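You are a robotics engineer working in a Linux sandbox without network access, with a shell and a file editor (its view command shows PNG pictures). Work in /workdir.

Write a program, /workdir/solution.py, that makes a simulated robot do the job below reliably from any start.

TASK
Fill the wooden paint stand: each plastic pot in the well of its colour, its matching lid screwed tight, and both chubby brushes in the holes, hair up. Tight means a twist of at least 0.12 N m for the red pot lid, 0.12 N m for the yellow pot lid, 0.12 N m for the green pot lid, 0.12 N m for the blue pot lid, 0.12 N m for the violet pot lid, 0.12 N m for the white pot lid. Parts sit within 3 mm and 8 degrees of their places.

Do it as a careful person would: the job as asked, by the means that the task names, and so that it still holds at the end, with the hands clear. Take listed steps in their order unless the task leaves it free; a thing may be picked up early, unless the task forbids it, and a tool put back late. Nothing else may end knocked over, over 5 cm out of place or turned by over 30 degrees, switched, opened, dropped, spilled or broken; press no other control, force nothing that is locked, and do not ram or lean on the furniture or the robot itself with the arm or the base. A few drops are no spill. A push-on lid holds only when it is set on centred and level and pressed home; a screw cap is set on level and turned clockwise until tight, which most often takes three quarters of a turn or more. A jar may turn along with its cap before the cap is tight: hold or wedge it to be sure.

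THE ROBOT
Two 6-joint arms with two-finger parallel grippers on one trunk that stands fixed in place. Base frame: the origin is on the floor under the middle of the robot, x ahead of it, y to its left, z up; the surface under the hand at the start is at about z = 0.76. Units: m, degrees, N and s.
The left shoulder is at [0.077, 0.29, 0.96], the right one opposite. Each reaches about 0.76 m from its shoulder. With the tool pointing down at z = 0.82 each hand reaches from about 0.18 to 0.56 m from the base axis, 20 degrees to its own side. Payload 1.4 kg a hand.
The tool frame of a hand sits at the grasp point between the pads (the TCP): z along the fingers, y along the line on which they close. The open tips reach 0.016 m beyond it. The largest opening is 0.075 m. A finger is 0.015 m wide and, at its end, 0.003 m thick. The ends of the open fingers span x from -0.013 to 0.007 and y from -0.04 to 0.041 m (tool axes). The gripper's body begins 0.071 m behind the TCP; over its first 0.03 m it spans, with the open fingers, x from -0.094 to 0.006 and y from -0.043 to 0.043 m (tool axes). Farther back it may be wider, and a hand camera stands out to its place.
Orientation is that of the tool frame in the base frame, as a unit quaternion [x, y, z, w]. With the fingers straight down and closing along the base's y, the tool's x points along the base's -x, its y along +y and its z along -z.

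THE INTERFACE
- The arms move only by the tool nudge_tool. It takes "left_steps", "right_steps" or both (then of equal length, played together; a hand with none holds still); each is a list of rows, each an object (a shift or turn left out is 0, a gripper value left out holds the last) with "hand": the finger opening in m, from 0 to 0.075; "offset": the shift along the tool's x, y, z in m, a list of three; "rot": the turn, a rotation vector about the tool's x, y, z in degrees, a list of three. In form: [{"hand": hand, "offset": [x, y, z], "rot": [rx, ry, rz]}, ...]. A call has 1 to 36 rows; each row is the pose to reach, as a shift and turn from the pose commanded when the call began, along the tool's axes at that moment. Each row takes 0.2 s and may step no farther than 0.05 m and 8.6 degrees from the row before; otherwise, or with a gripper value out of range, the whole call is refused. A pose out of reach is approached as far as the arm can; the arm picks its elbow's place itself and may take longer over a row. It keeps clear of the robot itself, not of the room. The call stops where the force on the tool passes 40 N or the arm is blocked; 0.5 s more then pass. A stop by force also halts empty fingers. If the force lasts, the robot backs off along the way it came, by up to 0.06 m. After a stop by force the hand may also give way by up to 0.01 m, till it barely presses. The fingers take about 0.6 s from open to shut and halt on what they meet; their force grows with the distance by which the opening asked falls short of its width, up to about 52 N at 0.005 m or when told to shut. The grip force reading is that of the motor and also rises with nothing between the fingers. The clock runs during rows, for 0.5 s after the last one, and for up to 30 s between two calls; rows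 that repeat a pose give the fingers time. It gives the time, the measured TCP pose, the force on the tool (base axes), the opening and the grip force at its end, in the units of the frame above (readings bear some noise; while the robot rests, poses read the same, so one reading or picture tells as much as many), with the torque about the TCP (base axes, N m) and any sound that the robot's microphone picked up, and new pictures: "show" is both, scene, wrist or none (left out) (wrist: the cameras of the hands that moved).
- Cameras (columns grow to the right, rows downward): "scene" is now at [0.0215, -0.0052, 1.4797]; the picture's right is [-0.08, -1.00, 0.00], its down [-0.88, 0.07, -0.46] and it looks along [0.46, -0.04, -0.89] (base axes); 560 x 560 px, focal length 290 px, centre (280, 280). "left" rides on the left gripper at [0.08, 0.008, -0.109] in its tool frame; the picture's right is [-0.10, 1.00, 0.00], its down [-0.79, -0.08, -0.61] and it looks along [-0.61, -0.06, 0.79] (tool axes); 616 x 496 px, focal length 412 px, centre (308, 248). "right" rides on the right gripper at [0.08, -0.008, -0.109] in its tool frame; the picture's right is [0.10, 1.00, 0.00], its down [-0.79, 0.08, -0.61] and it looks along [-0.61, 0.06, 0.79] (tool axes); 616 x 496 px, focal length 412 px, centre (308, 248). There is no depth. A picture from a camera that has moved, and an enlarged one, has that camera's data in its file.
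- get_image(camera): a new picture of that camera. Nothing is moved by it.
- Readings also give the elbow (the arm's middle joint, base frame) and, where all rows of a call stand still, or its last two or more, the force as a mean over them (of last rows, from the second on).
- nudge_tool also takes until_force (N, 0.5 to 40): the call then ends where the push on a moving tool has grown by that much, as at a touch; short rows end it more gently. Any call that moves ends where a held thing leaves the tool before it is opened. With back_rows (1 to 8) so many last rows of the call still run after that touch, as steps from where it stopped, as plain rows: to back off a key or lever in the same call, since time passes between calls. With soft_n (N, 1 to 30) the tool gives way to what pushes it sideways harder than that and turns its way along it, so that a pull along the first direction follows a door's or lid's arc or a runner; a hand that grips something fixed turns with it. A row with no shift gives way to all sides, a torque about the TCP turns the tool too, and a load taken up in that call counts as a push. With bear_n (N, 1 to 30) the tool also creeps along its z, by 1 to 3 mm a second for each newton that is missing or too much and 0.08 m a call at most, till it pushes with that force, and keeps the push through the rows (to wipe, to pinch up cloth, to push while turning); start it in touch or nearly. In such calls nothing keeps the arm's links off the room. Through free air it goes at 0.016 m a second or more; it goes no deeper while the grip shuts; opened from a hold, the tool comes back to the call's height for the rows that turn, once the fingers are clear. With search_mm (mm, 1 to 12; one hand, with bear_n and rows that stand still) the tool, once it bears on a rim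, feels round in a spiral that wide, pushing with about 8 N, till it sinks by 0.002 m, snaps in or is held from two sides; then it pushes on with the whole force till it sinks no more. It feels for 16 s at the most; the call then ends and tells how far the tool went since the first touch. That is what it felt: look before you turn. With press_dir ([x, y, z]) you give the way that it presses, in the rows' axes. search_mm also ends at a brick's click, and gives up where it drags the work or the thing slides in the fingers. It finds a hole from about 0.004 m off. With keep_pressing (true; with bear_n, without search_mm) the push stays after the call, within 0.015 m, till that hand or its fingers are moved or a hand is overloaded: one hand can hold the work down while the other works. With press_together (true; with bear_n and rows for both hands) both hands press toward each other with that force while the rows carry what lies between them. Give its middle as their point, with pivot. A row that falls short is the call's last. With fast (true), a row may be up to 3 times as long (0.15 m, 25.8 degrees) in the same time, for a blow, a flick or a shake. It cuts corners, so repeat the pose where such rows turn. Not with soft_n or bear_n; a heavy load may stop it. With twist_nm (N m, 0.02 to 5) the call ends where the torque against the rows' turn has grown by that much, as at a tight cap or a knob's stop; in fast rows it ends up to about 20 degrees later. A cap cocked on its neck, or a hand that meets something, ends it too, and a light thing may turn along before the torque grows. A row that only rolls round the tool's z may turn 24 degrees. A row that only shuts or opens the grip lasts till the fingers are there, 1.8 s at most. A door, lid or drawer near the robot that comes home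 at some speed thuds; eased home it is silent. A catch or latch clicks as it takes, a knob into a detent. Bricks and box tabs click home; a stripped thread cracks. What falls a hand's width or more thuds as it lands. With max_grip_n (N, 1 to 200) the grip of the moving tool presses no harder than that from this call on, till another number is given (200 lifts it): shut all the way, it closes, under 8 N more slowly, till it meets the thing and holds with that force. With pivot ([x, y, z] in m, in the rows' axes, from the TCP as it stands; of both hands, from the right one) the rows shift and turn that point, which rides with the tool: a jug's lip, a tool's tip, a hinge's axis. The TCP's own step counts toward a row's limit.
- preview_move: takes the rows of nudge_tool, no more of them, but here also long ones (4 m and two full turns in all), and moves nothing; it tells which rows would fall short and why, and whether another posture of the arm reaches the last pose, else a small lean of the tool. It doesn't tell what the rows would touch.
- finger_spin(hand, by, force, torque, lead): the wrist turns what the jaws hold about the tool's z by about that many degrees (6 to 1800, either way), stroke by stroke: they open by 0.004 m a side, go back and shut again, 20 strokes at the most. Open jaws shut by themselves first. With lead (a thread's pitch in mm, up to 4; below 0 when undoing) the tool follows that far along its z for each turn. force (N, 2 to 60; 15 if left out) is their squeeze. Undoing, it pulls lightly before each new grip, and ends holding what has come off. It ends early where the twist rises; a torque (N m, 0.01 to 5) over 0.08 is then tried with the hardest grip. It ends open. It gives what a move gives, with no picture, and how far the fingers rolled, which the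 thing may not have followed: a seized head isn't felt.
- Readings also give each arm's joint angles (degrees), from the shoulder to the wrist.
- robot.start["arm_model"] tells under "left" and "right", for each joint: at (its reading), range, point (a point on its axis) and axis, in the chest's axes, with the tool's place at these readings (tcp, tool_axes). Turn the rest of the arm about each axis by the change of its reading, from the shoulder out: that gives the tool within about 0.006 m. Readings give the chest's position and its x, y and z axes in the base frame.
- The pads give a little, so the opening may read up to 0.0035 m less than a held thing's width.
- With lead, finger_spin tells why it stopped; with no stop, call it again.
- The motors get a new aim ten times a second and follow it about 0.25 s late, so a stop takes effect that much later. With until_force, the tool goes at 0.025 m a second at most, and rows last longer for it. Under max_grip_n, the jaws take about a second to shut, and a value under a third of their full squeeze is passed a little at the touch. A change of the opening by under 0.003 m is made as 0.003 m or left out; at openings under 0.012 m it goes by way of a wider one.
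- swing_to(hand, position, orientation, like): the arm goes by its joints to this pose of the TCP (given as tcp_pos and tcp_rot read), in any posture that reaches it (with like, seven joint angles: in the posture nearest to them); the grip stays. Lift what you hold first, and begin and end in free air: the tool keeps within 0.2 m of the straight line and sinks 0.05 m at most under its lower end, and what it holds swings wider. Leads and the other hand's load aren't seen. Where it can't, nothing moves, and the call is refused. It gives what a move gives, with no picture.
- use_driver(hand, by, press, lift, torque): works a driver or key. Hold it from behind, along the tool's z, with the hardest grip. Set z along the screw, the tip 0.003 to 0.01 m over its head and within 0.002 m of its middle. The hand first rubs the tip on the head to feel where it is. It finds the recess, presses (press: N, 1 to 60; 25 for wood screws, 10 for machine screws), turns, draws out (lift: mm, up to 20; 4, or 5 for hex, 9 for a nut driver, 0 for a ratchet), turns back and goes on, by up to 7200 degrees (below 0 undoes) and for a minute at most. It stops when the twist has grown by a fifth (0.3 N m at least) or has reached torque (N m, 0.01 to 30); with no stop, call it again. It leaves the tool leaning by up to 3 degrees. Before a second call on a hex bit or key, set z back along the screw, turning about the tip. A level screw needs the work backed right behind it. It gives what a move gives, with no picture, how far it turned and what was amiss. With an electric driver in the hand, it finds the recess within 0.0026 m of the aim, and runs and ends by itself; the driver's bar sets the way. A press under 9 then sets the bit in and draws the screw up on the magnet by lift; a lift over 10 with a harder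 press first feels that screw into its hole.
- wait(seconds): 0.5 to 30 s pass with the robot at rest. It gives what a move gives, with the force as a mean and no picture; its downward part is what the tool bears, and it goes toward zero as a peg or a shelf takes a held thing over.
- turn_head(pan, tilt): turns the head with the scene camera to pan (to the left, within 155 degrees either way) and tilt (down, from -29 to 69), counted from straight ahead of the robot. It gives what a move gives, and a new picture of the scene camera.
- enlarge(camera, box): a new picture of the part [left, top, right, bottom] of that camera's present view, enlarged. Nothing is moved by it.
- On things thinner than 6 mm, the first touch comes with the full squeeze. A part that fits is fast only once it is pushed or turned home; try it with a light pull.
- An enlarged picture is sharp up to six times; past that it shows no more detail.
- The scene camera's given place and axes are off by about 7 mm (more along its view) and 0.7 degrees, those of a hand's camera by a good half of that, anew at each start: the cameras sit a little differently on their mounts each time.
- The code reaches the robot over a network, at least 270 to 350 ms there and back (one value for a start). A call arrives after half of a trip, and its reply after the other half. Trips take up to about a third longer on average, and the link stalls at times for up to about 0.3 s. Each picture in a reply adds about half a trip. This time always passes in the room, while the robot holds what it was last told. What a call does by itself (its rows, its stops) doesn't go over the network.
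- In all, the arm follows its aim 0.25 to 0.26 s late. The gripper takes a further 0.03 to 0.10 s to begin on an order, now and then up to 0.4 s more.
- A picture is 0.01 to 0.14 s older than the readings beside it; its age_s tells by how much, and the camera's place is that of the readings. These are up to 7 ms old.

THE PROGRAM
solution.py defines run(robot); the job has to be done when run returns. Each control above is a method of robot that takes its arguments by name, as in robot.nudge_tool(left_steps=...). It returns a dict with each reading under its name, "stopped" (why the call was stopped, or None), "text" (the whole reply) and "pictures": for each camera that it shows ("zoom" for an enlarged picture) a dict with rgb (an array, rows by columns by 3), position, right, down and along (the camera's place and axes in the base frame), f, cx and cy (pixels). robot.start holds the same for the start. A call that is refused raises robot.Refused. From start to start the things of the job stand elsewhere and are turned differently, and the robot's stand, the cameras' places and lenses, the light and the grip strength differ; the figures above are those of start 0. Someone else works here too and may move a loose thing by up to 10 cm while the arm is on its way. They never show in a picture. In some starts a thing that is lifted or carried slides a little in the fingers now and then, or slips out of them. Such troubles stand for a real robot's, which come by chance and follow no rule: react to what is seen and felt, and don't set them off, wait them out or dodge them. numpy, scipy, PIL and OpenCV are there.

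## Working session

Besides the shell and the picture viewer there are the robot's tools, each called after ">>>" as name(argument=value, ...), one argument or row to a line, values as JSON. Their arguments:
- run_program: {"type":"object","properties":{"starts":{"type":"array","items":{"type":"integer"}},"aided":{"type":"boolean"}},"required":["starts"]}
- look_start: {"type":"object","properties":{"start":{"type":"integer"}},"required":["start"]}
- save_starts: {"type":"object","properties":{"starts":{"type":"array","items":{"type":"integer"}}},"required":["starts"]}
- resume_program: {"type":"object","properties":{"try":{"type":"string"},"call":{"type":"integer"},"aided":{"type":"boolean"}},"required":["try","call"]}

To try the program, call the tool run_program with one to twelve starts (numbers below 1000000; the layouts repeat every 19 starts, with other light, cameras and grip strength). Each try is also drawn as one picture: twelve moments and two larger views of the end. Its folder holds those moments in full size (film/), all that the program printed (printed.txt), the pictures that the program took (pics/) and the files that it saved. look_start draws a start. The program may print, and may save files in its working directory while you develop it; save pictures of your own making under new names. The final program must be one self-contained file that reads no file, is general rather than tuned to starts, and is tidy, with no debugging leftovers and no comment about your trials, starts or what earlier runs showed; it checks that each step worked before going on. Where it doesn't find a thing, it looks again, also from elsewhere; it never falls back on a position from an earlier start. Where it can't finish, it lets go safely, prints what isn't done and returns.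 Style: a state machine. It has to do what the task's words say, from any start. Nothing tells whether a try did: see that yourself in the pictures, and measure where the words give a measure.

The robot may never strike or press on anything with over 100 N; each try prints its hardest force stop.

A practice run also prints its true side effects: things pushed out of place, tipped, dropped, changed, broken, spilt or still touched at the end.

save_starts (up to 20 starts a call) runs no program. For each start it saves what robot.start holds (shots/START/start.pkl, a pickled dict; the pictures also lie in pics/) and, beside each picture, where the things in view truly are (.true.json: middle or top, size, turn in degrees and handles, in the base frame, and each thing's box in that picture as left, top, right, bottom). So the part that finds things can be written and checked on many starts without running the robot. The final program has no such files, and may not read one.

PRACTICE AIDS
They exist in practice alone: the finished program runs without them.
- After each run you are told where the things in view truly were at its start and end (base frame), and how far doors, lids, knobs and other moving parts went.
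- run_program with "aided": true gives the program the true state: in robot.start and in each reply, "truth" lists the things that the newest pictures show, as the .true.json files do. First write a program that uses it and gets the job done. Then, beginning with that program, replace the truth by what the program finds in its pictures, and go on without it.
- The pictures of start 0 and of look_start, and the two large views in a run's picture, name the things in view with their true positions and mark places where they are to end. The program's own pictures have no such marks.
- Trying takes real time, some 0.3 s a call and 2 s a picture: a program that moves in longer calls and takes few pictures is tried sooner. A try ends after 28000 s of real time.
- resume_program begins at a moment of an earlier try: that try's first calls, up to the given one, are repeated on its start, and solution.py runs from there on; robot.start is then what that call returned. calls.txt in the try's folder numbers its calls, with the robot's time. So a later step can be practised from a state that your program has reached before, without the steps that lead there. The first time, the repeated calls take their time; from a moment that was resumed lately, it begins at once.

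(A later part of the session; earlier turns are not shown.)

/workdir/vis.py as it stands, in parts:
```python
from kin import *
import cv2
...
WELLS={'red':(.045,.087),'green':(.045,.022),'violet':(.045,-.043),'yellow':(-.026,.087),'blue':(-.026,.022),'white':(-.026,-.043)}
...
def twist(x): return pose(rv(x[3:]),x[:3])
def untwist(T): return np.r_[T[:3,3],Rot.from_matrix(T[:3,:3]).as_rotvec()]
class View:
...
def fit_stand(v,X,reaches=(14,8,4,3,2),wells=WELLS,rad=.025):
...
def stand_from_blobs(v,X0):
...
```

View /workdir/v/a.png

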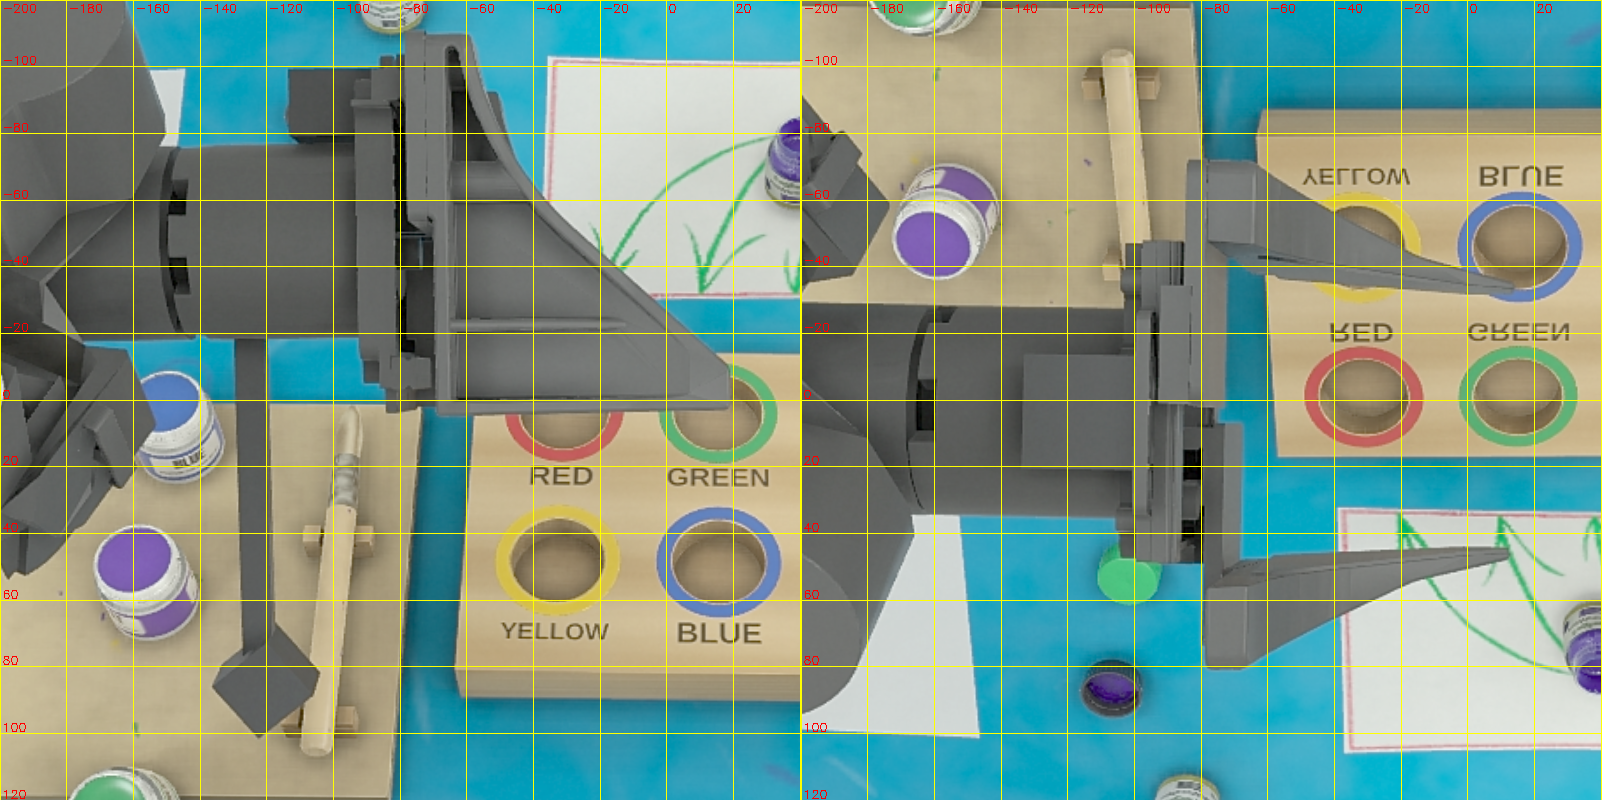

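View /workdir/v/b.png

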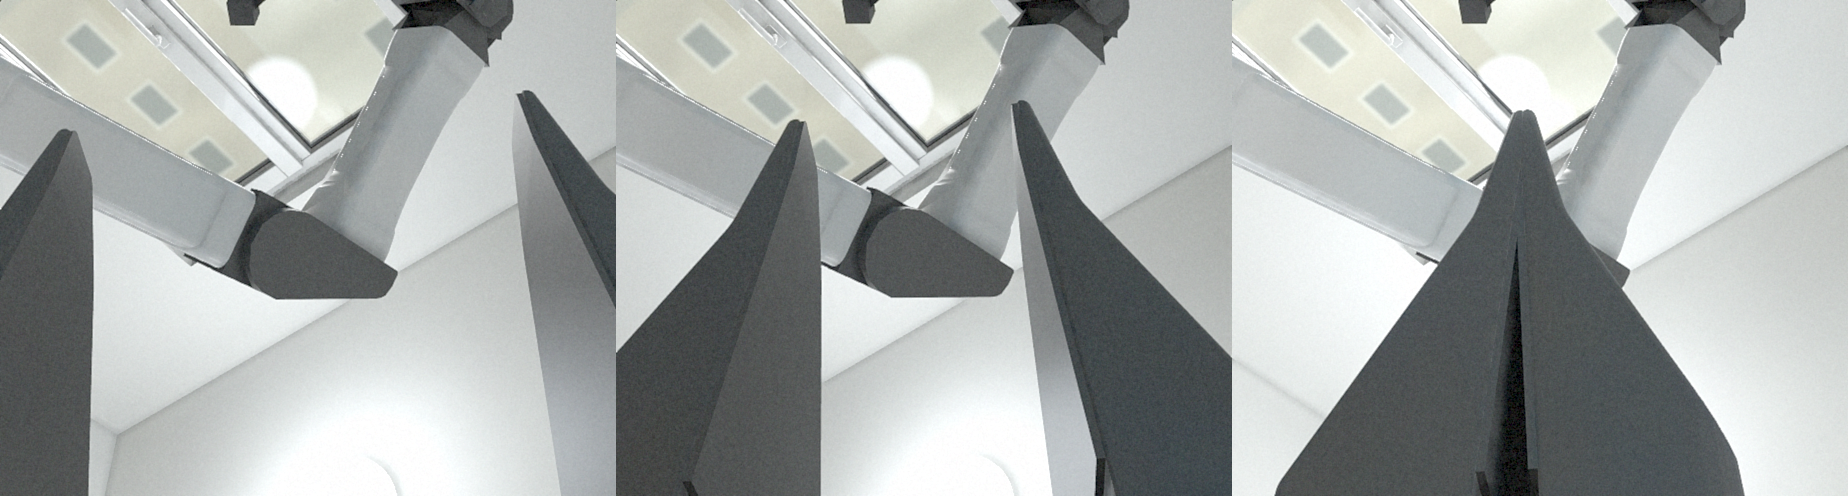

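```bash
cd /workdir; mkdir -p old; cp kin.py lib.py vis.py old/; cat > geo.py <<'EOF'
import cv2
import numpy as np
from scipy.optimize import least_squares
from scipy.spatial.transform import Rotation

# ---------------------------------------------------------------- geometry

X, Y, Z = np.eye(3)
DOWN = np.diag([-1.0, 1.0, -1.0])


def unit(v):
    return v / np.maximum(np.linalg.norm(v, axis=-1, keepdims=True), 1e-12)


def norm(v):
    return np.linalg.norm(v, axis=-1)


def turn(vector):
    """Rotation matrix (or a stack of them) for a rotation vector."""
    return Rotation.from_rotvec(vector).as_matrix()


def pose(rotation=np.eye(3), position=(0, 0, 0)):
    rotation, position = np.asarray(rotation), np.asarray(position)
    T = np.zeros(np.broadcast_shapes(rotation.shape[:-2], position.shape[:-1]) + (4, 4))
    T[..., :3, :3], T[..., :3, 3], T[..., 3, 3] = rotation, position, 1
    return T


def shift(position):
    return pose(position=position)


def inv(T):
    return np.linalg.inv(T)


def apply(T, points):
    return np.asarray(points) @ T[:3, :3].T + T[:3, 3]


def twist(x):
    """Pose for a shift and a rotation vector."""
    return pose(turn(x[3:6]), x[:3])


def untwist(T):
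    return np.concatenate([T[..., :3, 3], Rotation.from_matrix(T[..., :3, :3]).as_rotvec()], -1)


def about(point, vector):
    """Motion that turns by a rotation vector about a point."""
    return shift(point) @ pose(turn(vector)) @ shift(-np.asarray(point))


def angle(a, b):
    return np.degrees(np.arccos(np.clip((unit(a) * unit(b)).sum(-1), -1, 1)))


def swing(a, b):
    """Smallest rotation vector that takes direction a to direction b."""
    return unit(np.cross(a, b)) * np.radians(angle(a, b))


def along(axis, position):
    """A pose at a position whose z is the given axis."""
    helper = X if abs(unit(axis)[0]) < 0.9 else Y
    y = unit(np.cross(axis, helper))
    return pose(np.array([np.cross(y, unit(axis)), y, unit(axis)]).T, position)


def between(A, B, parts):
    """Poses on the straight way from A to B."""
    step = untwist(inv(A) @ B)
    return np.array([A @ twist(step * part) for part in parts])


def ramp(x, zero, one):
    return np.clip((x - zero) / (one - zero), 0, 1)


# ---------------------------------------------------------------- arm model

SHOULDER_OUT, UPPER_ARM, FOREARM, WRIST = 0.02, 0.264, 0.2523, 0.0739
FOREARM_BEND = np.radians(13.76)
WRIST_TO_TCP = np.array([0.044, 0, 0.1664])
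JOINT_LOW = np.radians([-140, -88, 14, -88, -88, -118])
JOINT_HIGH = np.radians([140, 118, 175, 88, 88, 118])


def links(q):
    """Elbow, wrist and tool for joint angles, seen from the arm's root."""
    q = np.asarray(q)[..., None]
    yaw = turn(q[..., 0, :] * Z)
    upper, fore, hand = (yaw @ turn(a * Y) for a in (
        q[..., 1, :], q[..., 1, :] + q[..., 2, :] - FOREARM_BEND, q[..., 1:4, 0].sum(-1)[..., None]))
    elbow = SHOULDER_OUT * yaw[..., 0] + UPPER_ARM * upper[..., 2]
    wrist = elbow + FOREARM * fore[..., 2]
    tool = hand @ turn(q[..., 4, :] * X) @ turn(q[..., 5, :] * Z)
    return elbow, wrist, pose(tool, wrist + WRIST * hand[..., 2] + tool @ WRIST_TO_TCP)


def joint_angles(T):
    """Joint angles for a tool pose seen from the arm's root; the elbow is up."""
    centre = T[..., :3, 3] - T[..., :3, :3] @ WRIST_TO_TCP
    yaw = np.arctan2(centre[..., 1], centre[..., 0])
    R = turn(-yaw[..., None] * Z) @ T[..., :3, :3]
    pitch = np.arctan2(R[..., 0, 2], R[..., 2, 2]) % (2 * np.pi)
    side = -np.arcsin(np.clip(R[..., 1, 2], -1, 1))
    roll = np.arctan2(R[..., 1, 0], R[..., 1, 1])
    out = norm(centre[..., :2]) - SHOULDER_OUT - WRIST * np.sin(pitch)
    up = centre[..., 2] - WRIST * np.cos(pitch)
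    bend = np.arccos(np.clip((out**2 + up**2 - UPPER_ARM**2 - FOREARM**2) / (2 * UPPER_ARM * FOREARM), -1, 1))
    lift = np.arctan2(out, up) - np.arctan2(FOREARM * np.sin(bend), UPPER_ARM + FOREARM * np.cos(bend))
    elbow = bend + FOREARM_BEND
    return np.stack([yaw, lift, elbow, pitch - lift - elbow, side, roll], -1)


class ArmModel:
    """Where the tool truly is for a reading: root, joint, sag and camera-mount errors, learnt from pictures."""

    MEAN = np.r_[np.zeros(12), np.radians([0.03, 0.05, 0.4, 0.4]), np.zeros(6)]
    SPREAD = np.r_[[0.008] * 3, np.radians([1, 1, 1, 0.7, 1.2, 1.5, 2.5, 2.5, 2.5]),
                   np.radians([0.05, 0.15, 0.3, 0.4]), [0.004] * 3, np.radians([0.35] * 3)]

    def __init__(self, root, mount):
        self.root, self.nominal_mount = shift(root), mount
        self.errors = self.MEAN.copy()
        self.sightings = []
        self.mount_seen = None

    def mount(self, errors=None):
        return self.nominal_mount @ twist((self.errors if errors is None else errors)[16:])

    def joints(self, read):
        return joint_angles(inv(self.root) @ read)

    def true(self, read, errors=None):
        errors = self.errors if errors is None else errors
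        q = self.joints(read)
        elbow, wrist, tool = links(q)
        hand = tool[..., :3, 3] + tool[..., :3, :3] @ [-0.04, 0, -0.11]
        radial = turn(q[..., :1] * Z)[..., 0]
        e, w, h = ((p * radial).sum(-1) for p in (elbow, wrist, hand))
        sideways = (np.cross(radial, hand)[..., 2]) * np.cos(q[..., 1:4].sum(-1))
        load = np.stack([11 * e + 13 * w + 11 * h, 13 * (w - e) + 11 * (h - e), 11 * (h - w), 7 * sideways], -1)
        bent = q + errors[6:12]
        bent[..., 1:5] += load * errors[12:16]
        return self.root @ twist(errors[:6]) @ links(bent)[2] @ inv(tool) @ inv(self.root) @ read

    def read(self, true):
        """The reading at which the tool has this true pose."""
        read = np.array(true)
        for _ in range(6):
            read = read @ inv(self.true(read)) @ true
        return read

    def margin(self, true):
        """Degrees to the nearest joint limit."""
        q = self.joints(self.read(true))
        return np.degrees(np.minimum(q - JOINT_LOW, JOINT_HIGH - q).min(-1))

    def learn(self, read, camera):
        """Adds a picture's true camera pose and refits the errors."""
        self.sightings.append((read, camera))
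        self.refit()

    def refit(self):
        reads, cameras = (np.array(a) for a in zip(*self.sightings))
        weight = 1 / np.r_[[0.0006] * 3, np.radians([0.12] * 3)]

        def misfit(errors):
            seen = self.nominal_mount @ inv(cameras) @ self.true(reads, errors) @ self.mount(errors) @ inv(self.nominal_mount)
            parts = [(untwist(seen) * weight).ravel(), (errors - self.MEAN) / self.SPREAD]
            if self.mount_seen is not None:
                parts.append((apply(inv(self.mount(errors)), [0, 0, 0]) - self.mount_seen) / 0.0002)
            return np.concatenate(parts)

        self.errors = least_squares(misfit, self.errors, x_scale=self.SPREAD, loss='soft_l1', f_scale=3, max_nfev=8).x
EOF
cat > m6.py <<'EOF'
from geo import *
import pickle,time
np.set_printoptions(precision=2,suppress=True,linewidth=170)
def tcp(r,side): return pose(Rotation.from_quat(r[side+'_tcp_rot']).as_matrix(),r[side+'_tcp_pos'])
out=pickle.load(open('cal.pkl','rb'))
for run,(S,D) in out.items():
    for side in('left','right'):
        d=[x for x in D if x[1]==side and x[0]=='cal']
        M=np.mean([untwist(inv(tcp(x[2],side))@x[3]) for x in d],0); print(M*1000)
        m=ArmModel([.06,.3 if side=='left' else -.3,.96],twist(M))
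        print(np.degrees(m.joints(tcp(d[0][2],side))),d[0][2][side+'_joint angles'],np.degrees(m.joints(tcp(d[4][2],side))),d[4][2][side+'_joint angles'])
        for i,x in enumerate(d):
            m.sightings.append((tcp(x[2],side),x[4]))
            if i in(0,3,6,len(d)-1):
                t=time.time(); m.refit(); t=time.time()-t
                E=np.array([untwist(twist(M)@inv(x[4])@m.true(tcp(x[2],side))@m.mount()@inv(twist(M))) for x in d])
                print(i,'%.2f'%t,np.sqrt((E[:,:3]**2).mean(0))*1e3,np.degrees(np.sqrt((E[:,3:]**2).mean(0))),m.errors[16:19]*1e3)
        print(m.errors[:3]*1e3,np.degrees(m.errors[3:16]))
        T=np.array([tcp(x[2],side) for x in d]); t=time.time(); print(np.abs(m.read(m.true(T))-T).max(),time.time()-t)
EOF
python3 m6.py
```

```text
[  79.97    7.73 -109.93 -495.08 -547.17 1600.23]
[-37.3   34.8   72.53  67.38   0.7  -76.78] [37.3, 34.8, 0.0, 72.6, 67.4, 89.4, 76.8] [-18.35  12.09 101.12  52.73  34.36 -18.25] [18.4, 12.1, 0.0, 101.1, 52.7, 55.7, 18.3]
0 0.10 [4.57 3.25 3.58] [0.33 0.24 0.21] [ 0.43 -0.7   0.15]
3 0.11 [0.98 0.94 0.63] [0.15 0.21 0.1 ] [ 2.59 -3.71  6.29]
6 0.08 [0.89 1.   0.62] [0.11 0.19 0.14] [ 2.9  -3.37  5.34]
21 0.11 [0.54 0.63 0.43] [0.08 0.11 0.09] [ 3.38 -4.46  6.29]
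[ 0.1  -3.05 -2.27] [ 0.32 -0.66 -0.44 -0.21 -0.09 -0.31  0.42 -2.22  1.25  0.03  0.02  0.27 -0.34]
3.257840941461865e-10 0.004299640655517578
[  80.12   -7.91 -109.16 -531.93 -483.24 1415.23]
[28.75 51.68 54.57 75.74 -6.53 67.72] [28.7, 51.6, 0.0, 54.8, 75.5, 83.4, 67.8] [36.98 36.82 78.14 53.02  4.3  43.34] [37.0, 36.8, 0.0, 78.1, 53.0, 94.4, 43.3]
0 0.09 [1.84 2.53 2.29] [0.58 0.44 0.41] [ 2.17  1.84 -0.08]
3 0.12 [1.17 0.97 0.51] [0.27 0.28 0.15] [3.45 0.8  2.8 ]
6 0.09 [0.86 0.57 0.44] [0.18 0.21 0.14] [3.39 0.62 2.41]
21 0.10 [0.83 0.52 0.43] [0.13 0.12 0.14] [3.27 0.61 2.62]
[16.24  1.1  -6.03] [-0.44 -1.25  0.5   0.24  0.72  0.48  4.15  2.57 -0.37  0.01 -0.1   0.69 -0.1 ]
6.052295185854373e-09 0.0034050941467285156
[  79.79    7.74 -110.16 -496.82 -548.13 1601.05]
[-25.36  23.09  90.47  61.65   1.69 -64.84] [25.4, 23.1, 0.0, 90.4, 61.6, 88.3, 64.8] [-31.75  43.45  65.5   73.4   15.11  47.68] [31.7, 43.5, 0.0, 65.4, 73.5, 74.8, -47.7]
0 0.11 [2.09 1.41 1.34] [0.36 0.14 0.29] [ 0.6  -1.   -0.51]
3 0.13 [0.65 0.94 0.4 ] [0.09 0.22 0.17] [-0.94 -2.15 -0.4 ]
6 0.09 [0.73 0.75 0.41] [0.13 0.12 0.14] [-0.39 -2.66 -0.33]
21 0.10 [0.58 0.52 0.28] [0.08 0.1  0.14] [-0.47 -1.68 -1.42]
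[-4.33  3.48 -0.86] [ 0.5  -0.35  0.12  0.06 -0.55  0.06 -1.31  0.72 -3.62  0.03  0.08  0.39 -0.01]
1.2345308126465726e-09 0.004237651824951172
[  80.14   -7.89 -109.13 -534.06 -484.45 1414.82]
[ 38.19  48.77  57.21  60.76 -13.42 -24.4 ] [38.2, 48.8, 0.0, 57.1, 60.8, 76.5, -24.4] [ 56.49  29.94  85.7   43.58  10.64 -10.03] [56.5, 30.0, 0.0, 85.6, 43.7, 100.7, -10.0]
0 0.10 [3.45 6.02 2.14] [0.49 0.25 0.16] [-0.71  0.48 -0.13]
3 0.14 [1.09 0.79 0.67] [0.16 0.11 0.12] [ 1.91 -5.66 -0.33]
6 0.09 [0.96 0.65 0.51] [0.1  0.13 0.11] [ 1.55 -6.01  0.26]
21 0.08 [0.86 0.57 0.38] [0.11 0.1  0.11] [ 1.91 -5.52 -0.15]
[ 9.27 -0.41 -2.77] [-0.35 -0.1   0.22  0.11 -0.15  0.15  2.5   1.16 -0.48  0.01 -0.03  0.36  0.12]
9.730936889607023e-11 0.004479885101318359
```

```bash
cd /workdir; sed -i 's|sideways = (np.cross(radial, hand)\[..., 2\]) \* np.cos|sideways = -np.cross(radial, hand)[..., 2] * np.cos|' geo.py; python3 m6.py | grep -A1 "^21"; sed -i 's/^from kin import \*/from geo import */; s/rv(\[-d/turn([-d/' vis.py; sed -i '/^def ramp\|^def inv\|^def apply\|^def twist\|^def untwist/d; s/Rot\.from/Rotation.from/' vis.py
cat > build.sh <<'EOF'
#!/bin/bash
# usage: build.sh files...  -> solution.py
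cat "$@" | grep -v -E "^from (geo|lib|vis|see|hand|plan|job) import" > solution.py
EOF
cat > lib.py <<'EOF'
from geo import *
from vis import *
import pickle,time
np.set_printoptions(precision=2,suppress=True,linewidth=170)
def tcp(r,side): return pose(Rotation.from_quat(r[side+'_tcp_rot']).as_matrix(),r[side+'_tcp_pos'])
def orient(yaw=0,lean=0,lean_dir=0):
    a=np.radians(lean_dir)
    return turn(np.radians(lean)*np.array([np.sin(a),-np.cos(a),0]))@turn([0,0,np.radians(yaw)])@DOWN
LOG=[]; TR={}
class Arm:
    def __init__(s,robot,side):
        s.robot=robot; s.side=side; s.last=robot.start; s.aim=s.read; s.sign=1 if side=='left' else -1
        M=twist(np.array([.08,.0077,-.110,-.496,-.5476,1.6006] if side=='left' else [.0801,-.0079,-.1092,-.533,-.484,1.415]))
        s.model=ArmModel([.06,.3*s.sign,.96],M)
    @property
    def read(s): return tcp(s.last,s.side)
    @property
    def T(s): return s.model.true(s.read)
    @property
    def F(s): return np.array(s.last[s.side+'_force'])
    @property
    def M(s): return np.array(s.last[s.side+'_moment'])
    def note(s,tag,r):
        if s.side+'_tcp_pos' in r: s.last=r
        for t in r.get('truth',[]): TR[t['name']]=t
        extra=[l for l in r['text'].split('\n') if not any(k in l for k in('time:','_tcp_','_force:','_moment','_grip','_joint','_elbow','chest','head pan','taken','its own','allow a turn','mean force'))]
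        if extra or r['stopped']: print('   ',tag,r['stopped'],extra)
        LOG.append((tag,s.side,s.T,s.last,r,s.model.mount())); return r
    def swing(s,T,tag='swing'):
        T=s.model.read(T)
        r=s.robot.swing_to(hand=s.side,position=T[:3,3].tolist(),orientation=Rotation.from_matrix(T[:3,:3]).as_quat().tolist()); s.aim=T; return s.note(tag,r)
    def rows(s,path):
        rd=s.model.read(np.array(path)); x=untwist(inv(s.aim)@rd); s.aim=rd[-1]
        return [{'offset':a[:3].tolist(),'rot':np.degrees(a[3:]).tolist()} for a in x]
    def path(s,path,tag='move',hand=None,**kw):
        rows=s.rows(path)
        if hand is not None: rows[0]['hand']=hand
        r=s.note(tag,s.robot.nudge_tool(**{s.side+'_steps':rows},**kw))
        if r['stopped'] or 'out of reach' in r['text']: s.aim=s.read
        return r
    def move(s,T,tag='move',step=0.03,hold=0,**kw):
        A=s.model.true(s.aim); x=untwist(inv(A)@T)
        n=max(1,int(np.ceil(max(norm(x[:3])/step,np.degrees(norm(x[3:]))/7.5))))
        return s.path(between(A,T,np.minimum(1,np.arange(1,n+1+hold)/n)),tag,**kw)
    def err(s,T): 
        return np.r_[(s.T[:3,3]-T[:3,3])*1e3,np.degrees(untwist(s.T@inv(T))[3:])]
    def settle(s,T,n=4,tol=.4,quiet=False):
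        for i in range(n):
            e=s.err(T)
            if not quiet: print('  settle',i,e)
            if norm(e[:3])<tol: return
            s.aim=s.read; s.move(T)
        if not quiet: print('  settle end',s.err(T))
    def grip(s,w,**kw):
        r=s.note('grip',s.robot.nudge_tool(**{s.side+'_steps':[{'hand':w},{'hand':w}]},**kw)); print('  grip',w,r[s.side+'_grip_width'],r[s.side+'_gripper_force']); return r
    def look(s,tag='look'): return s.note(tag,s.robot.get_image(camera=s.side))
    def cal(s,S):
        v=View(s.look('cal')['pictures'][s.side]); C=s.T@s.model.mount()
        f=fit_stand(v,stand_from_blobs(v,inv(C)@S))
        if f is None or f[1]<100: print('cal fail'); return
        s.model.learn(s.read,S@inv(f[0]))
    def calibrate(s,S):
        c=S[:3,3]; az=np.degrees(np.arctan2(c[1]-.3*s.sign,c[0]-.06))
        for yaw,lean,ld,h in [(0,0,0,.16),(70,15,az+60,.13),(0,25,az,.1),(-70,15,az-60,.13),(0,15,az+90,.08),(20,15,az-90,.08)]:
            R=orient(az+yaw,lean,ld); look=R@unit(np.array([-.3,0,.95])); cam=c+[0,.02,0]-look*(h+.11)/-look[2]
            T=pose(R,cam-R@[.08,0,-.109])
            while s.model.margin(T)<4: T[:2,3]+=.01*unit(s.model.root[:2,3]-T[:2,3])
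            s.move(T,hold=1); s.cal(S)
        print(s.side,'errors',s.model.errors[:3]*1e3,np.degrees(s.model.errors[3:16]),s.model.errors[16:19]*1e3)
def tr(*names):
    for n in names: t=TR[n]; print('   truth',n,t['centre'],'yaw',t['yaw'],'tilt',t['tilt'],{a:b for a,b in t.items() if a not in ('name','centre','size','yaw','tilt','foot_top_z','box')})
def save(): pickle.dump(LOG,open('log.pkl','wb'))
def setup(robot):
    for t in robot.start['truth']: TR[t['name']]=t
    A={s:Arm(robot,s) for s in ('left','right')}
    for a in A.values(): a.park=pose(DOWN,[.25,.5*a.sign,.98]); a.swing(a.park)
    A['left'].note('head',robot.turn_head(pan=0,tilt=60))
    S=shift([*TR['paint stand']['centre'][:2],.788])
    for a in A.values(): a.calibrate(S); a.move(a.park,step=.045)
    return A['left'],A['right'],S
EOF
cat > exp.py <<'EOF'
from lib import *
def run(robot):
  try:
    L,R,S=setup(robot)
    well=apply(S,[*WELLS['blue'],0])
    p=np.array(TR['blue paint pot']['centre'])
    G=pose(orient(-25),p+[0,0,.016])
    L.move(shift([0,0,.06])@G,hold=1,hand=.055); L.look(); L.move(G,step=.015); L.settle(G); L.look(); L.grip(0); L.look(); tr('blue paint pot')
    L.move(shift([0,0,.05])@G,hold=1); L.look(); tr('blue paint pot'); print(L.T[:3,3]*1e3)
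    W=pose(orient(-25),well+[0,0,.035])
    L.move(shift([0,0,.03])@W); L.move(shift([0,0,.004])@W,step=.01); L.settle(shift([0,0,.004])@W); L.look(); tr('blue paint pot')
    for k in range(8):
        L.move(shift([0,0,.001-.003*k])@W); print(k,L.err(W),L.F,L.M)
    L.look(); tr('blue paint pot'); L.grip(.05); L.move(shift([0,0,.08])@W); L.look(); tr('blue paint pot'); L.move(L.park,step=.045)
    p=np.array(TR['blue pot lid']['centre'])
    G=pose(orient(10),p+[0,0,.013])
    R.move(shift([0,0,.06])@G,hold=1,hand=.055); R.look(); R.move(G,step=.015); R.settle(G); R.look(); R.grip(0); R.look(); tr('blue pot lid')
    R.move(shift([0,0,.06])@G,hold=1); R.look(); tr('blue pot lid'); print(R.T[:3,3]*1e3)
    W=pose(orient(40+70),well+[0,0,-.015+.038+.019])
    R.move(shift([0,0,.03])@W); R.look(); R.move(shift([0,0,.004])@W,step=.01); R.settle(shift([0,0,.004])@W); R.look(); tr('blue paint pot','blue pot lid')
    for k in range(6):
        R.move(shift([0,0,.001-.003*k])@W); R.look(); print(k,R.err(W),R.F,R.M); tr('blue paint pot','blue pot lid')
    B=shift([0,0,-.014])@W
    for k in range(7):
        R.path([B@pose(turn(Z*np.radians(20*k+a))) for a in(7,14,20)]); R.look(); print(k,R.err(W),R.F,R.M); tr('blue paint pot','blue pot lid')
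  finally: save()
EOF
./build.sh geo.py vis.py lib.py exp.py
```

```text
21 0.14 [0.55 0.62 0.42] [0.08 0.11 0.09] [ 3.36 -4.53  6.37]
[ 0.1  -3.16 -2.29] [ 0.22 -0.74 -0.44 -0.21 -0.04 -0.24  0.41 -2.23  1.26  0.04  0.01  0.28  0.62]
--
21 0.13 [0.82 0.51 0.42] [0.13 0.12 0.14] [3.27 0.42 2.85]
[16.41  1.12 -5.94] [-0.27 -1.53  0.5   0.24  0.95  0.47  4.14  2.54 -0.36  0.01 -0.09  0.71  0.64]
--
21 0.12 [0.58 0.52 0.26] [0.07 0.09 0.14] [-0.47 -1.96 -1.12]
[-4.24  3.41 -0.52] [ 0.35 -0.58  0.12  0.06 -0.35  0.06 -1.34  0.73 -3.61  0.03  0.08  0.41  0.56]
--
21 0.11 [0.87 0.57 0.36] [0.11 0.1  0.11] [ 1.9  -5.73  0.1 ]
[ 9.38 -0.39 -2.66] [-0.14 -0.33  0.22  0.11  0.07  0.19  2.49  1.14 -0.48  0.01 -0.03  0.39  0.41]
```

>>> run_program(
  starts=[0],
  aided=true,
)

```text
start 0: the program ran to its end; ended at 149 s after 107 calls; force stops 0; side effects: lid blue is still touched; picture: runs/006_start0/film.png
truly, at the start (base frame, m): red paint pot middle [0.444, 0.357, 0.787], turned 78.0 degrees; yellow paint pot middle [0.299, 0.411, 0.778], turned -172.0 degrees; green paint pot middle [0.281, 0.196, 0.783], turned -61.0 degrees; blue paint pot middle [0.451, 0.202, 0.787], turned 30.0 degrees; violet paint pot middle [0.378, 0.202, 0.787], turned 129.0 degrees; white paint pot middle [0.381, 0.393, 0.783], turned 105.0 degrees; chubby paintbrush middle [0.386, 0.127, 0.784], turned -90.0 degrees; chubby paintbrush middle [0.383, -0.238, 0.784], turned -89.0 degrees; red pot lid middle [0.472, -0.318, 0.774], turned -3.0 degrees; yellow pot lid middle [0.413, -0.477, 0.774], turned -79.0 degrees; green pot lid middle [0.392, -0.396, 0.774], turned -107.0 degrees; blue pot lid middle [0.414, -0.3, 0.774], turned -133.0 degrees; violet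 pot lid middle [0.482, -0.417, 0.772], turned 2.0 degrees; white pot lid middle [0.295, -0.483, 0.771], turned 77.0 degrees; paint pot board middle [0.385, 0.24, 0.771], turned -90.0 degrees; paint stand middle [0.415, -0.05, 0.774], turned -90.0 degrees
truly, at the end (base frame, m): red paint pot middle [0.444, 0.357, 0.787], turned 78.0 degrees; yellow paint pot middle [0.299, 0.411, 0.778], turned -172.0 degrees; green paint pot middle [0.281, 0.196, 0.783], turned -61.0 degrees; blue paint pot middle [0.388, -0.028, 0.794], turned 8.0 degrees; violet paint pot middle [0.378, 0.202, 0.787], turned 129.0 degrees; white paint pot middle [0.381, 0.393, 0.783], turned 105.0 degrees; chubby paintbrush middle [0.386, 0.127, 0.784], turned -90.0 degrees; chubby paintbrush middle [0.383, -0.238, 0.784], turned -89.0 degrees; red pot lid middle [0.472, -0.318, 0.774], turned -3.0 degrees; yellow pot lid middle [0.412, -0.477, 0.774], turned -79.0 degrees; blue pot lid middle [0.388, -0.027, 0.813], turned -171.0 degrees; violet pot lid middle [0.482, -0.417, 0.772], turned 1.0 degrees; white pot lid middle [0.295, -0.483, 0.771], turned 78.0 degrees; paint stand middle [0.415, -0.05, 0.774], turned -90.0 degrees; wide flat paintbrush middle [0.563, -0.169, 0.794], turned 64.0 degrees; violet paint jar middle [0.605, -0.067, 0.779], turned -98.0 degrees
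5 -0.22  0.24] [0.3 0.5 2.4] [ 0.03  0.06 -0.01]
   truth blue paint pot [0.389, -0.028, 0.794] yaw 30.0 tilt 0 {}
   truth blue pot lid [0.391, -0.028, 0.819] yaw -32.0 tilt 0 {}
2 [ 1.1  -0.89  0.45 -0.35 -0.22  0.24] [0.9 1.6 4.3] [-0.01  0.13 -0.03]
   truth blue paint pot [0.389, -0.028, 0.794] yaw 30.0 tilt 0 {}
   truth blue pot lid [0.391, -0.028, 0.819] yaw -32.0 tilt 0 {}
3 [ 0.7  -0.42  0.19 -0.19 -0.19  0.24] [-0.1  1.1  6. ] [-0.01  0.11 -0.04]
   truth blue paint pot [0.389, -0.028, 0.794] yaw 30.0 tilt 0 {}
   truth blue pot lid [0.391, -0.028, 0.819] yaw -32.0 tilt 0 {}
4 [ 0.91 -0.83 -0.18 -0.33 -0.38  0.25] [0.7 0.9 6.3] [-0.02  0.16 -0.01]
   truth blue paint pot [0.389, -0.028, 0.794] yaw 30.0 tilt 0 {}
   truth blue pot lid [0.391, -0.028, 0.819] yaw -32.0 tilt 0 {}
5 [ 0.7  -0.56 -0.36 -0.14 -0.51  0.34] [-0.3  0.8  7.8] [-0.01  0.14 -0.02]
   truth blue paint pot [0.389, -0.028, 0.794] yaw 30.0 tilt 0 {}
   truth blue pot lid [0.391, -0.028, 0.819] yaw -32.0 tilt 1 {}
0 [ -0.57  -3.27  -0.2   -0.58  -0.92 -19.2 ] [-1.  -1.1  5.4] [0.03 0.1  0.01]
   truth blue paint pot [0.388, -0.028, 0.794] yaw 24.0 tilt 1 {}
   truth blue pot lid [0.389, -0.031, 0.819] yaw -51.0 tilt 1 {}
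1 [ -2.68  -3.06   0.19  -0.97  -0.41 -39.19] [1.6 0.1 4.6] [0.05 0.03 0.08]
   truth blue paint pot [0.388, -0.028, 0.794] yaw 23.0 tilt 1 {}
   truth blue pot lid [0.386, -0.031, 0.819] yaw -71.0 tilt 1 {}
2 [ -3.83  -2.32  -0.28  -0.41  -0.23 -59.22] [-1.3 -1.4  4. ] [ 0.03 -0.01  0.05]
   truth blue paint pot [0.389, -0.027, 0.794] yaw 20.0 tilt 1 {}
   truth blue pot lid [0.384, -0.029, 0.819] yaw -91.0 tilt 1 {}
3 [ -2.92   0.32  -0.32  -0.06  -0.03 -79.03] [-3.  -1.8  4. ] [ 0.   -0.04  0.05]
   truth blue paint pot [0.389, -0.027, 0.794] yaw 18.0 tilt 0 {}
   truth blue pot lid [0.384, -0.025, 0.819] yaw -111.0 tilt 0 {}
4 [  0.57   1.61   0.59   1.02   0.01 -98.97] [3.  1.7 5.9] [-0.14  0.03  0.06]
   truth blue paint pot [0.389, -0.027, 0.794] yaw 16.0 tilt 0 {}
   truth blue pot lid [0.389, -0.026, 0.819] yaw -131.0 tilt 1 {}
5 [  -0.95   -0.67   -4.94    0.25   -0.25 -118.72] [-3.5 -3.2  3.2] [0.04 0.01 0.05]
   truth blue paint pot [0.388, -0.028, 0.794] yaw 9.0 tilt 1 {}
   truth blue pot lid [0.388, -0.027, 0.813] yaw -151.0 tilt 1 {}
6 [   0.96   -1.75   -4.21    0.24   -0.43 -139.11] [3.5 0.8 4. ] [-0.03  0.03  0.08]
   truth blue paint pot [0.388, -0.028, 0.794] yaw 8.0 tilt 1 {}
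   truth blue pot lid [0.388, -0.027, 0.813] yaw -171.0 tilt 1 {}
```

```bash
cd /workdir; cat $(ls -d runs/*_start0 | tail -1)/printed.txt
```

```text
left errors [-0.36 -3.34 -2.03] [ 0.67 -0.25 -0.37 -0.18 -0.69 -0.24  0.22 -2.18  1.36  0.02  0.04  0.47  0.44] [ 3.43 -4.14  6.83]
right errors [16.22 -1.67  2.48] [-1.08 -1.32  0.52  0.25  1.1   0.25  2.93  2.03 -0.28 -0.03  0.09  0.48  0.24] [ 3.94 -0.76  4.75]
  settle 0 [ 1.99 -0.28  3.05 -0.04 -0.28 -0.  ]
  settle 1 [-0.23  0.08 -1.27 -0.1  -0.04 -0.12]
  settle 2 [-1.02 -0.12 -0.98 -0.05  0.18 -0.12]
  settle 3 [-0.05  0.57 -0.27 -0.08  0.07 -0.01]
  settle end [ 0.16 -0.24 -0.14  0.36 -0.04  0.35]
  grip 0 0.0342 51.4
   truth blue paint pot [0.451, 0.201, 0.787] yaw 30.0 tilt 0 {}
   truth blue paint pot [0.449, 0.201, 0.833] yaw 30.0 tilt 0 {}
[448.62 201.82 849.23]
  settle 0 [ 1.25 -1.7  -1.39  0.03  0.14  0.25]
  settle 1 [-0.98  1.53 -4.96  0.49  0.62  0.24]
  settle 2 [-0.45  0.6   0.75 -0.28 -0.25 -0.1 ]
  settle 3 [ 1.38 -1.14  5.14 -0.3  -0.36  0.01]
  settle end [-0.72  1.02 -1.75  0.01  0.03  0.  ]
   truth blue paint pot [0.388, -0.027, 0.811] yaw 30.0 tilt 0 {}
0 [-0.89  0.84 -0.55  0.01  0.03 -0.11] [ 1.  -2.1 -0.2] [0.02 0.01 0.  ]
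1 [-0.09  0.55 -1.93 -0.04 -0.19  0.  ] [ 1.7 -0.7  0.1] [0.01 0.03 0.  ]
2 [-0.16  0.57 -5.03 -0.04 -0.19  0.  ] [ 0.2  0.1 -0.2] [-0.01  0.   -0.02]
3 [-0.73  0.59 -7.85 -0.01 -0.08  0.  ] [-1.3  2.1 -0.1] [-0.01  0.01 -0.01]
4 [ -0.51   0.4  -10.05   0.01   0.03  -0.11] [-1.7  1.5 -0.9] [-0.03  0.03 -0.02]
5 [ -0.1   -0.48 -12.35  -0.17  -0.28  -0.11] [-0.1  0.2 -0.5] [ 0.04 -0.02 -0.04]
6 [ -0.18   0.45 -14.95  -0.15  -0.17   0.01] [ 1.7 -0.3  2.7] [-0.02  0.05 -0.02]
7 [ -0.08   0.35 -15.04  -0.17  -0.28   0.01] [ 2.3 -0.6  4.3] [-0.01  0.04  0.03]
   truth blue paint pot [0.389, -0.028, 0.794] yaw 30.0 tilt 0 {}
  grip 0.05 0.05 0.0
    move None ['left hand out of reach, approached as far as the arm can: row 4 (row 4: joint 4 at its end (1 is at the shoulder); short by 0.015 m and 0.0 degrees)']
   truth blue paint pot [0.389, -0.028, 0.794] yaw 30.0 tilt 0 {}
  settle 0 [ 2.   -0.58  2.24 -0.03 -0.35  0.03]
  settle 1 [ 2.01 -0.41  2.05 -0.15 -0.36  0.03]
  settle 2 [ 1.72 -0.53  1.56 -0.26 -0.37  0.04]
  settle 3 [ 1.81 -1.19  1.58 -0.26 -0.37 -0.08]
  settle end [ 1.53  0.33  1.27 -0.17 -0.25  0.15]
  grip 0 0.0356 52.5
   truth blue pot lid [0.413, -0.297, 0.774] yaw -132.0 tilt 0 {}
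   truth blue pot lid [0.405, -0.296, 0.823] yaw -132.0 tilt 2 {}
[ 406.47 -299.63  838.64]
  settle 0 [-5.92  2.5  -1.14  0.94  1.2  -0.47]
  settle 1 [-2.1  -0.49 -1.15 -0.03  0.23 -0.1 ]
  settle 2 [ 0.43  0.89 -0.23  0.16  0.11 -0.1 ]
  settle 3 [ 0.84  0.5  -0.58  0.    0.1   0.23]
  settle end [ 0.75  0.8  -0.49  0.    0.1   0.32]
   truth blue paint pot [0.389, -0.028, 0.794] yaw 30.0 tilt 0 {}
   truth blue pot lid [0.392, -0.027, 0.821] yaw -32.0 tilt 0 {}
0 [ 1.56 -1.63  1.47 -0.35 -0.22  0.08] [ 2.6  3.3 -0.2] [-0.03  0.01 -0.04]
   truth blue paint pot [0.389, -0.028, 0.794] yaw 30.0 tilt 0 {}
   truth blue pot lid [0.391, -0.028, 0.819] yaw -32.0 tilt 0 {}
1 [ 0.72 -0.5   0.63 -0.35 -0.22  0.24] [0.3 0.5 2.4] [ 0.03  0.06 -0.01]
   truth blue paint pot [0.389, -0.028, 0.794] yaw 30.0 tilt 0 {}
   truth blue pot lid [0.391, -0.028, 0.819] yaw -32.0 tilt 0 {}
2 [ 1.1  -0.89  0.45 -0.35 -0.22  0.24] [0.9 1.6 4.3] [-0.01  0.13 -0.03]
   truth blue paint pot [0.389, -0.028, 0.794] yaw 30.0 tilt 0 {}
   truth blue pot lid [0.391, -0.028, 0.819] yaw -32.0 tilt 0 {}
3 [ 0.7  -0.42  0.19 -0.19 -0.19  0.24] [-0.1  1.1  6. ] [-0.01  0.11 -0.04]
   truth blue paint pot [0.389, -0.028, 0.794] yaw 30.0 tilt 0 {}
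   truth blue pot lid [0.391, -0.028, 0.819] yaw -32.0 tilt 0 {}
4 [ 0.91 -0.83 -0.18 -0.33 -0.38  0.25] [0.7 0.9 6.3] [-0.02  0.16 -0.01]
   truth blue paint pot [0.389, -0.028, 0.794] yaw 30.0 tilt 0 {}
   truth blue pot lid [0.391, -0.028, 0.819] yaw -32.0 tilt 0 {}
5 [ 0.7  -0.56 -0.36 -0.14 -0.51  0.34] [-0.3  0.8  7.8] [-0.01  0.14 -0.02]
   truth blue paint pot [0.389, -0.028, 0.794] yaw 30.0 tilt 0 {}
   truth blue pot lid [0.391, -0.028, 0.819] yaw -32.0 tilt 1 {}
0 [ -0.57  -3.27  -0.2   -0.58  -0.92 -19.2 ] [-1.  -1.1  5.4] [0.03 0.1  0.01]
   truth blue paint pot [0.388, -0.028, 0.794] yaw 24.0 tilt 1 {}
   truth blue pot lid [0.389, -0.031, 0.819] yaw -51.0 tilt 1 {}
1 [ -2.68  -3.06   0.19  -0.97  -0.41 -39.19] [1.6 0.1 4.6] [0.05 0.03 0.08]
   truth blue paint pot [0.388, -0.028, 0.794] yaw 23.0 tilt 1 {}
   truth blue pot lid [0.386, -0.031, 0.819] yaw -71.0 tilt 1 {}
2 [ -3.83  -2.32  -0.28  -0.41  -0.23 -59.22] [-1.3 -1.4  4. ] [ 0.03 -0.01  0.05]
   truth blue paint pot [0.389, -0.027, 0.794] yaw 20.0 tilt 1 {}
   truth blue pot lid [0.384, -0.029, 0.819] yaw -91.0 tilt 1 {}
3 [ -2.92   0.32  -0.32  -0.06  -0.03 -79.03] [-3.  -1.8  4. ] [ 0.   -0.04  0.05]
   truth blue paint pot [0.389, -0.027, 0.794] yaw 18.0 tilt 0 {}
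   truth blue pot lid [0.384, -0.025, 0.819] yaw -111.0 tilt 0 {}
4 [  0.57   1.61   0.59   1.02   0.01 -98.97] [3.  1.7 5.9] [-0.14  0.03  0.06]
   truth blue paint pot [0.389, -0.027, 0.794] yaw 16.0 tilt 0 {}
   truth blue pot lid [0.389, -0.026, 0.819] yaw -131.0 tilt 1 {}
5 [  -0.95   -0.67   -4.94    0.25   -0.25 -118.72] [-3.5 -3.2  3.2] [0.04 0.01 0.05]
   truth blue paint pot [0.388, -0.028, 0.794] yaw 9.0 tilt 1 {}
   truth blue pot lid [0.388, -0.027, 0.813] yaw -151.0 tilt 1 {}
6 [   0.96   -1.75   -4.21    0.24   -0.43 -139.11] [3.5 0.8 4. ] [-0.03  0.03  0.08]
   truth blue paint pot [0.388, -0.028, 0.794] yaw 8.0 tilt 1 {}
   truth blue pot lid [0.388, -0.027, 0.813] yaw -171.0 tilt 1 {}
```

```bash
cd /workdir; cat > sheet.py <<'EOF'
import sys,cv2,numpy as np,glob,os
# usage: sheet.py run cols scale crop(l,t,r,b or -) name...
run=glob.glob(f'runs/{sys.argv[1]}_*')[0]; cols=int(sys.argv[2]); sc=float(sys.argv[3]); crop=sys.argv[4]
ims=[]
for n in sys.argv[5:]:
    for f in sorted(glob.glob(f'{run}/pics/{n}*.png')) or sorted(glob.glob(f'{run}/{n}*.png')):
        im=cv2.imread(f)
        if crop!='-': l,t,r,b=map(int,crop.split(',')); im=im[t:b,l:r]
        im=cv2.resize(im,None,fx=sc,fy=sc,interpolation=cv2.INTER_AREA if sc<1 else cv2.INTER_CUBIC); cv2.putText(im,os.path.basename(f)[:-4],(3,14),0,.45,(0,255,255),1); ims.append(im)
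h=max(i.shape[0] for i in ims); w=max(i.shape[1] for i in ims)
ims=[np.pad(i,((0,h-i.shape[0]),(0,w-i.shape[1]),(0,0))) for i in ims]
while len(ims)%cols: ims.append(ims[0]*0)
cv2.imwrite('v/a.png',np.vstack([np.hstack(ims[i:i+cols]) for i in range(0,len(ims),cols)]))
EOF
ls runs/006_start0/pics/*.png | xargs -n1 basename | tr '\n' ' '; tail -3 runs/006_start0/calls.txt
python3 - <<'EOF'
import glob,os
f=[os.path.basename(x)[:-4] for x in sorted(glob.glob('runs/006_start0/pics/*.png'))][16:]
os.system('python3 sheet.py 006 4 1 100,60,520,400 '+' '.join([f[i] for i in (0,1,2,4,5,7,9,11,12,13,18,-1)]))
EOF
```

```text
000_left.png 000_right.png 000_scene.png 003_scene.png 005_left.png 008_left.png 011_left.png 013_left.png 016_left.png 018_left.png 022_right.png 025_right.png 027_right.png 030_right.png 032_right.png 035_right.png 039_left.png 046_left.png 048_left.png 051_left.png 059_left.png 070_left.png 073_left.png 078_right.png 085_right.png 087_right.png 089_right.png 092_right.png 099_right.png 101_right.png 103_right.png 105_right.png 107_right.png 110_right.png 112_right.png 114_right.png 116_right.png 119_right.png 121_right.png 123_right.png 126_right.png 128_right.png 105 146.1 s get_image
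106 147.8 s nudge_tool
107 148.2 s get_image
```

View /workdir/v/a.png

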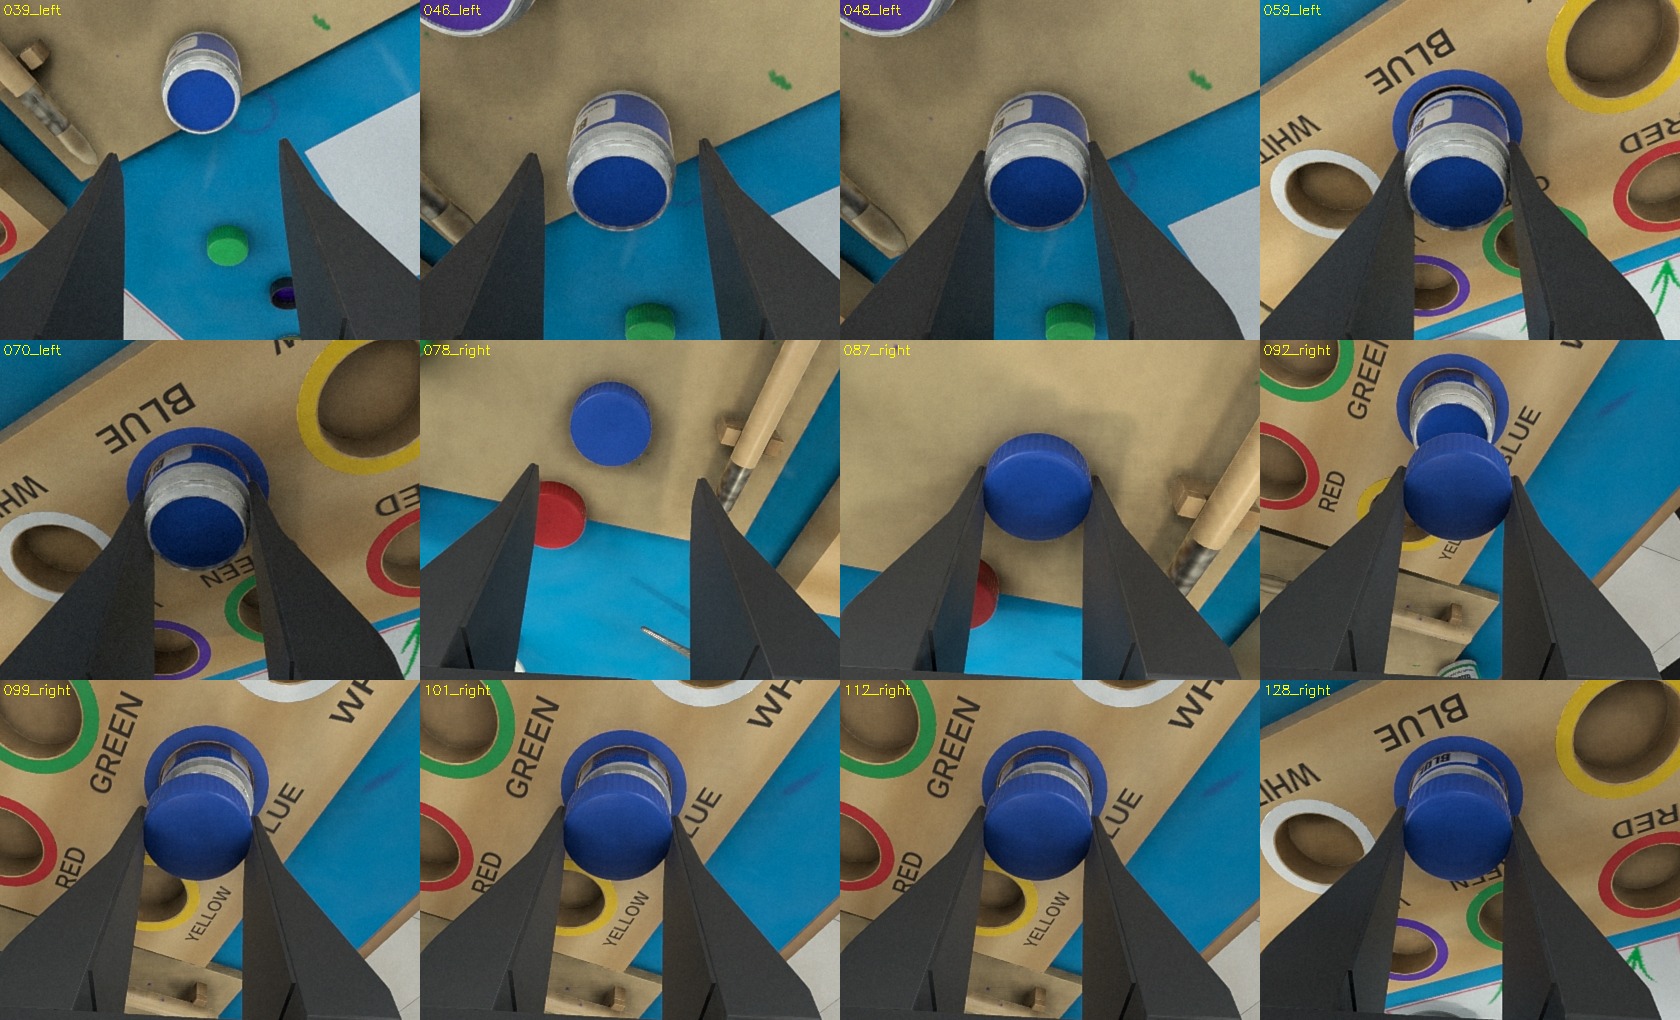

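```bash
cd /workdir; cat >> lib.py <<'EOF'
def resume(robot):
    for t in robot.start.get('truth',[]): TR[t['name']]=t
    if 'left_tcp_pos' not in robot.start: robot.start=robot.wait(seconds=.5)
    A={s:Arm(robot,s) for s in ('left','right')}
    for s,e in {'left':([-0.36,-3.34,-2.03],[0.67,-0.25,-0.37,-0.18,-0.69,-0.24,0.22,-2.18,1.36,0.02,0.04,0.47,0.44],[3.43,-4.14,6.83]),'right':([16.22,-1.67,2.48],[-1.08,-1.32,0.52,0.25,1.1,0.25,2.93,2.03,-0.28,-0.03,0.09,0.48,0.24],[3.94,-0.76,4.75])}.items():
        A[s].model.errors=np.r_[np.array(e[0])/1e3,np.radians(e[1]),np.array(e[2])/1e3,0,0,0]; A[s].park=pose(DOWN,[.25,.5*A[s].sign,.98])
    return A['left'],A['right'],shift([.415,-.05,.788])
EOF
cat > exp.py <<'EOF'
from lib import *
def run(robot):
  try:
    try: print(len(open('/workdir/geo.py').read()))
    except Exception as e: print(e)
    L,R,S=resume(robot)
    well=apply(S,[*WELLS['blue'],0])
    W=pose(orient(40+70),well+[0,0,-.015+.038+.019])
    R.aim=R.model.read(shift([0,0,-.014])@W@pose(turn(Z*np.radians(140))))
    def st(k):
        R.look(); a,b=TR['blue paint pot'],TR['blue pot lid']
        print(k,R.err(W),R.F,R.M,R.last['right_grip_width'],'pot',a['centre'],a['yaw'],a['tilt'],'lid',b['centre'],b['yaw'],b['tilt'],'rel',(a['yaw']-b['yaw'])%360)
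    for depth in (.014,.014,.014,.03,.05):
        print('depth',depth)
        R.move(shift([0,0,-.006])@W@pose(turn(Z*np.radians(140))))
        R.grip(.05); st('open')
        B=shift([0,0,-.006])@W
        R.path([B@pose(turn(Z*np.radians(a))) for a in range(133,-1,-7)]); R.settle(B,n=2,quiet=True); R.grip(0); st('shut')
        B=shift([0,0,-depth])@W; R.move(B,step=.01); st('press')
        for k in range(4):
            R.path([B@pose(turn(Z*np.radians(35*k+a))) for a in(7,14,21,28,35)]); st(k)
  finally: save()
EOF
./build.sh geo.py vis.py lib.py exp.py
```

```text
(no output)
```

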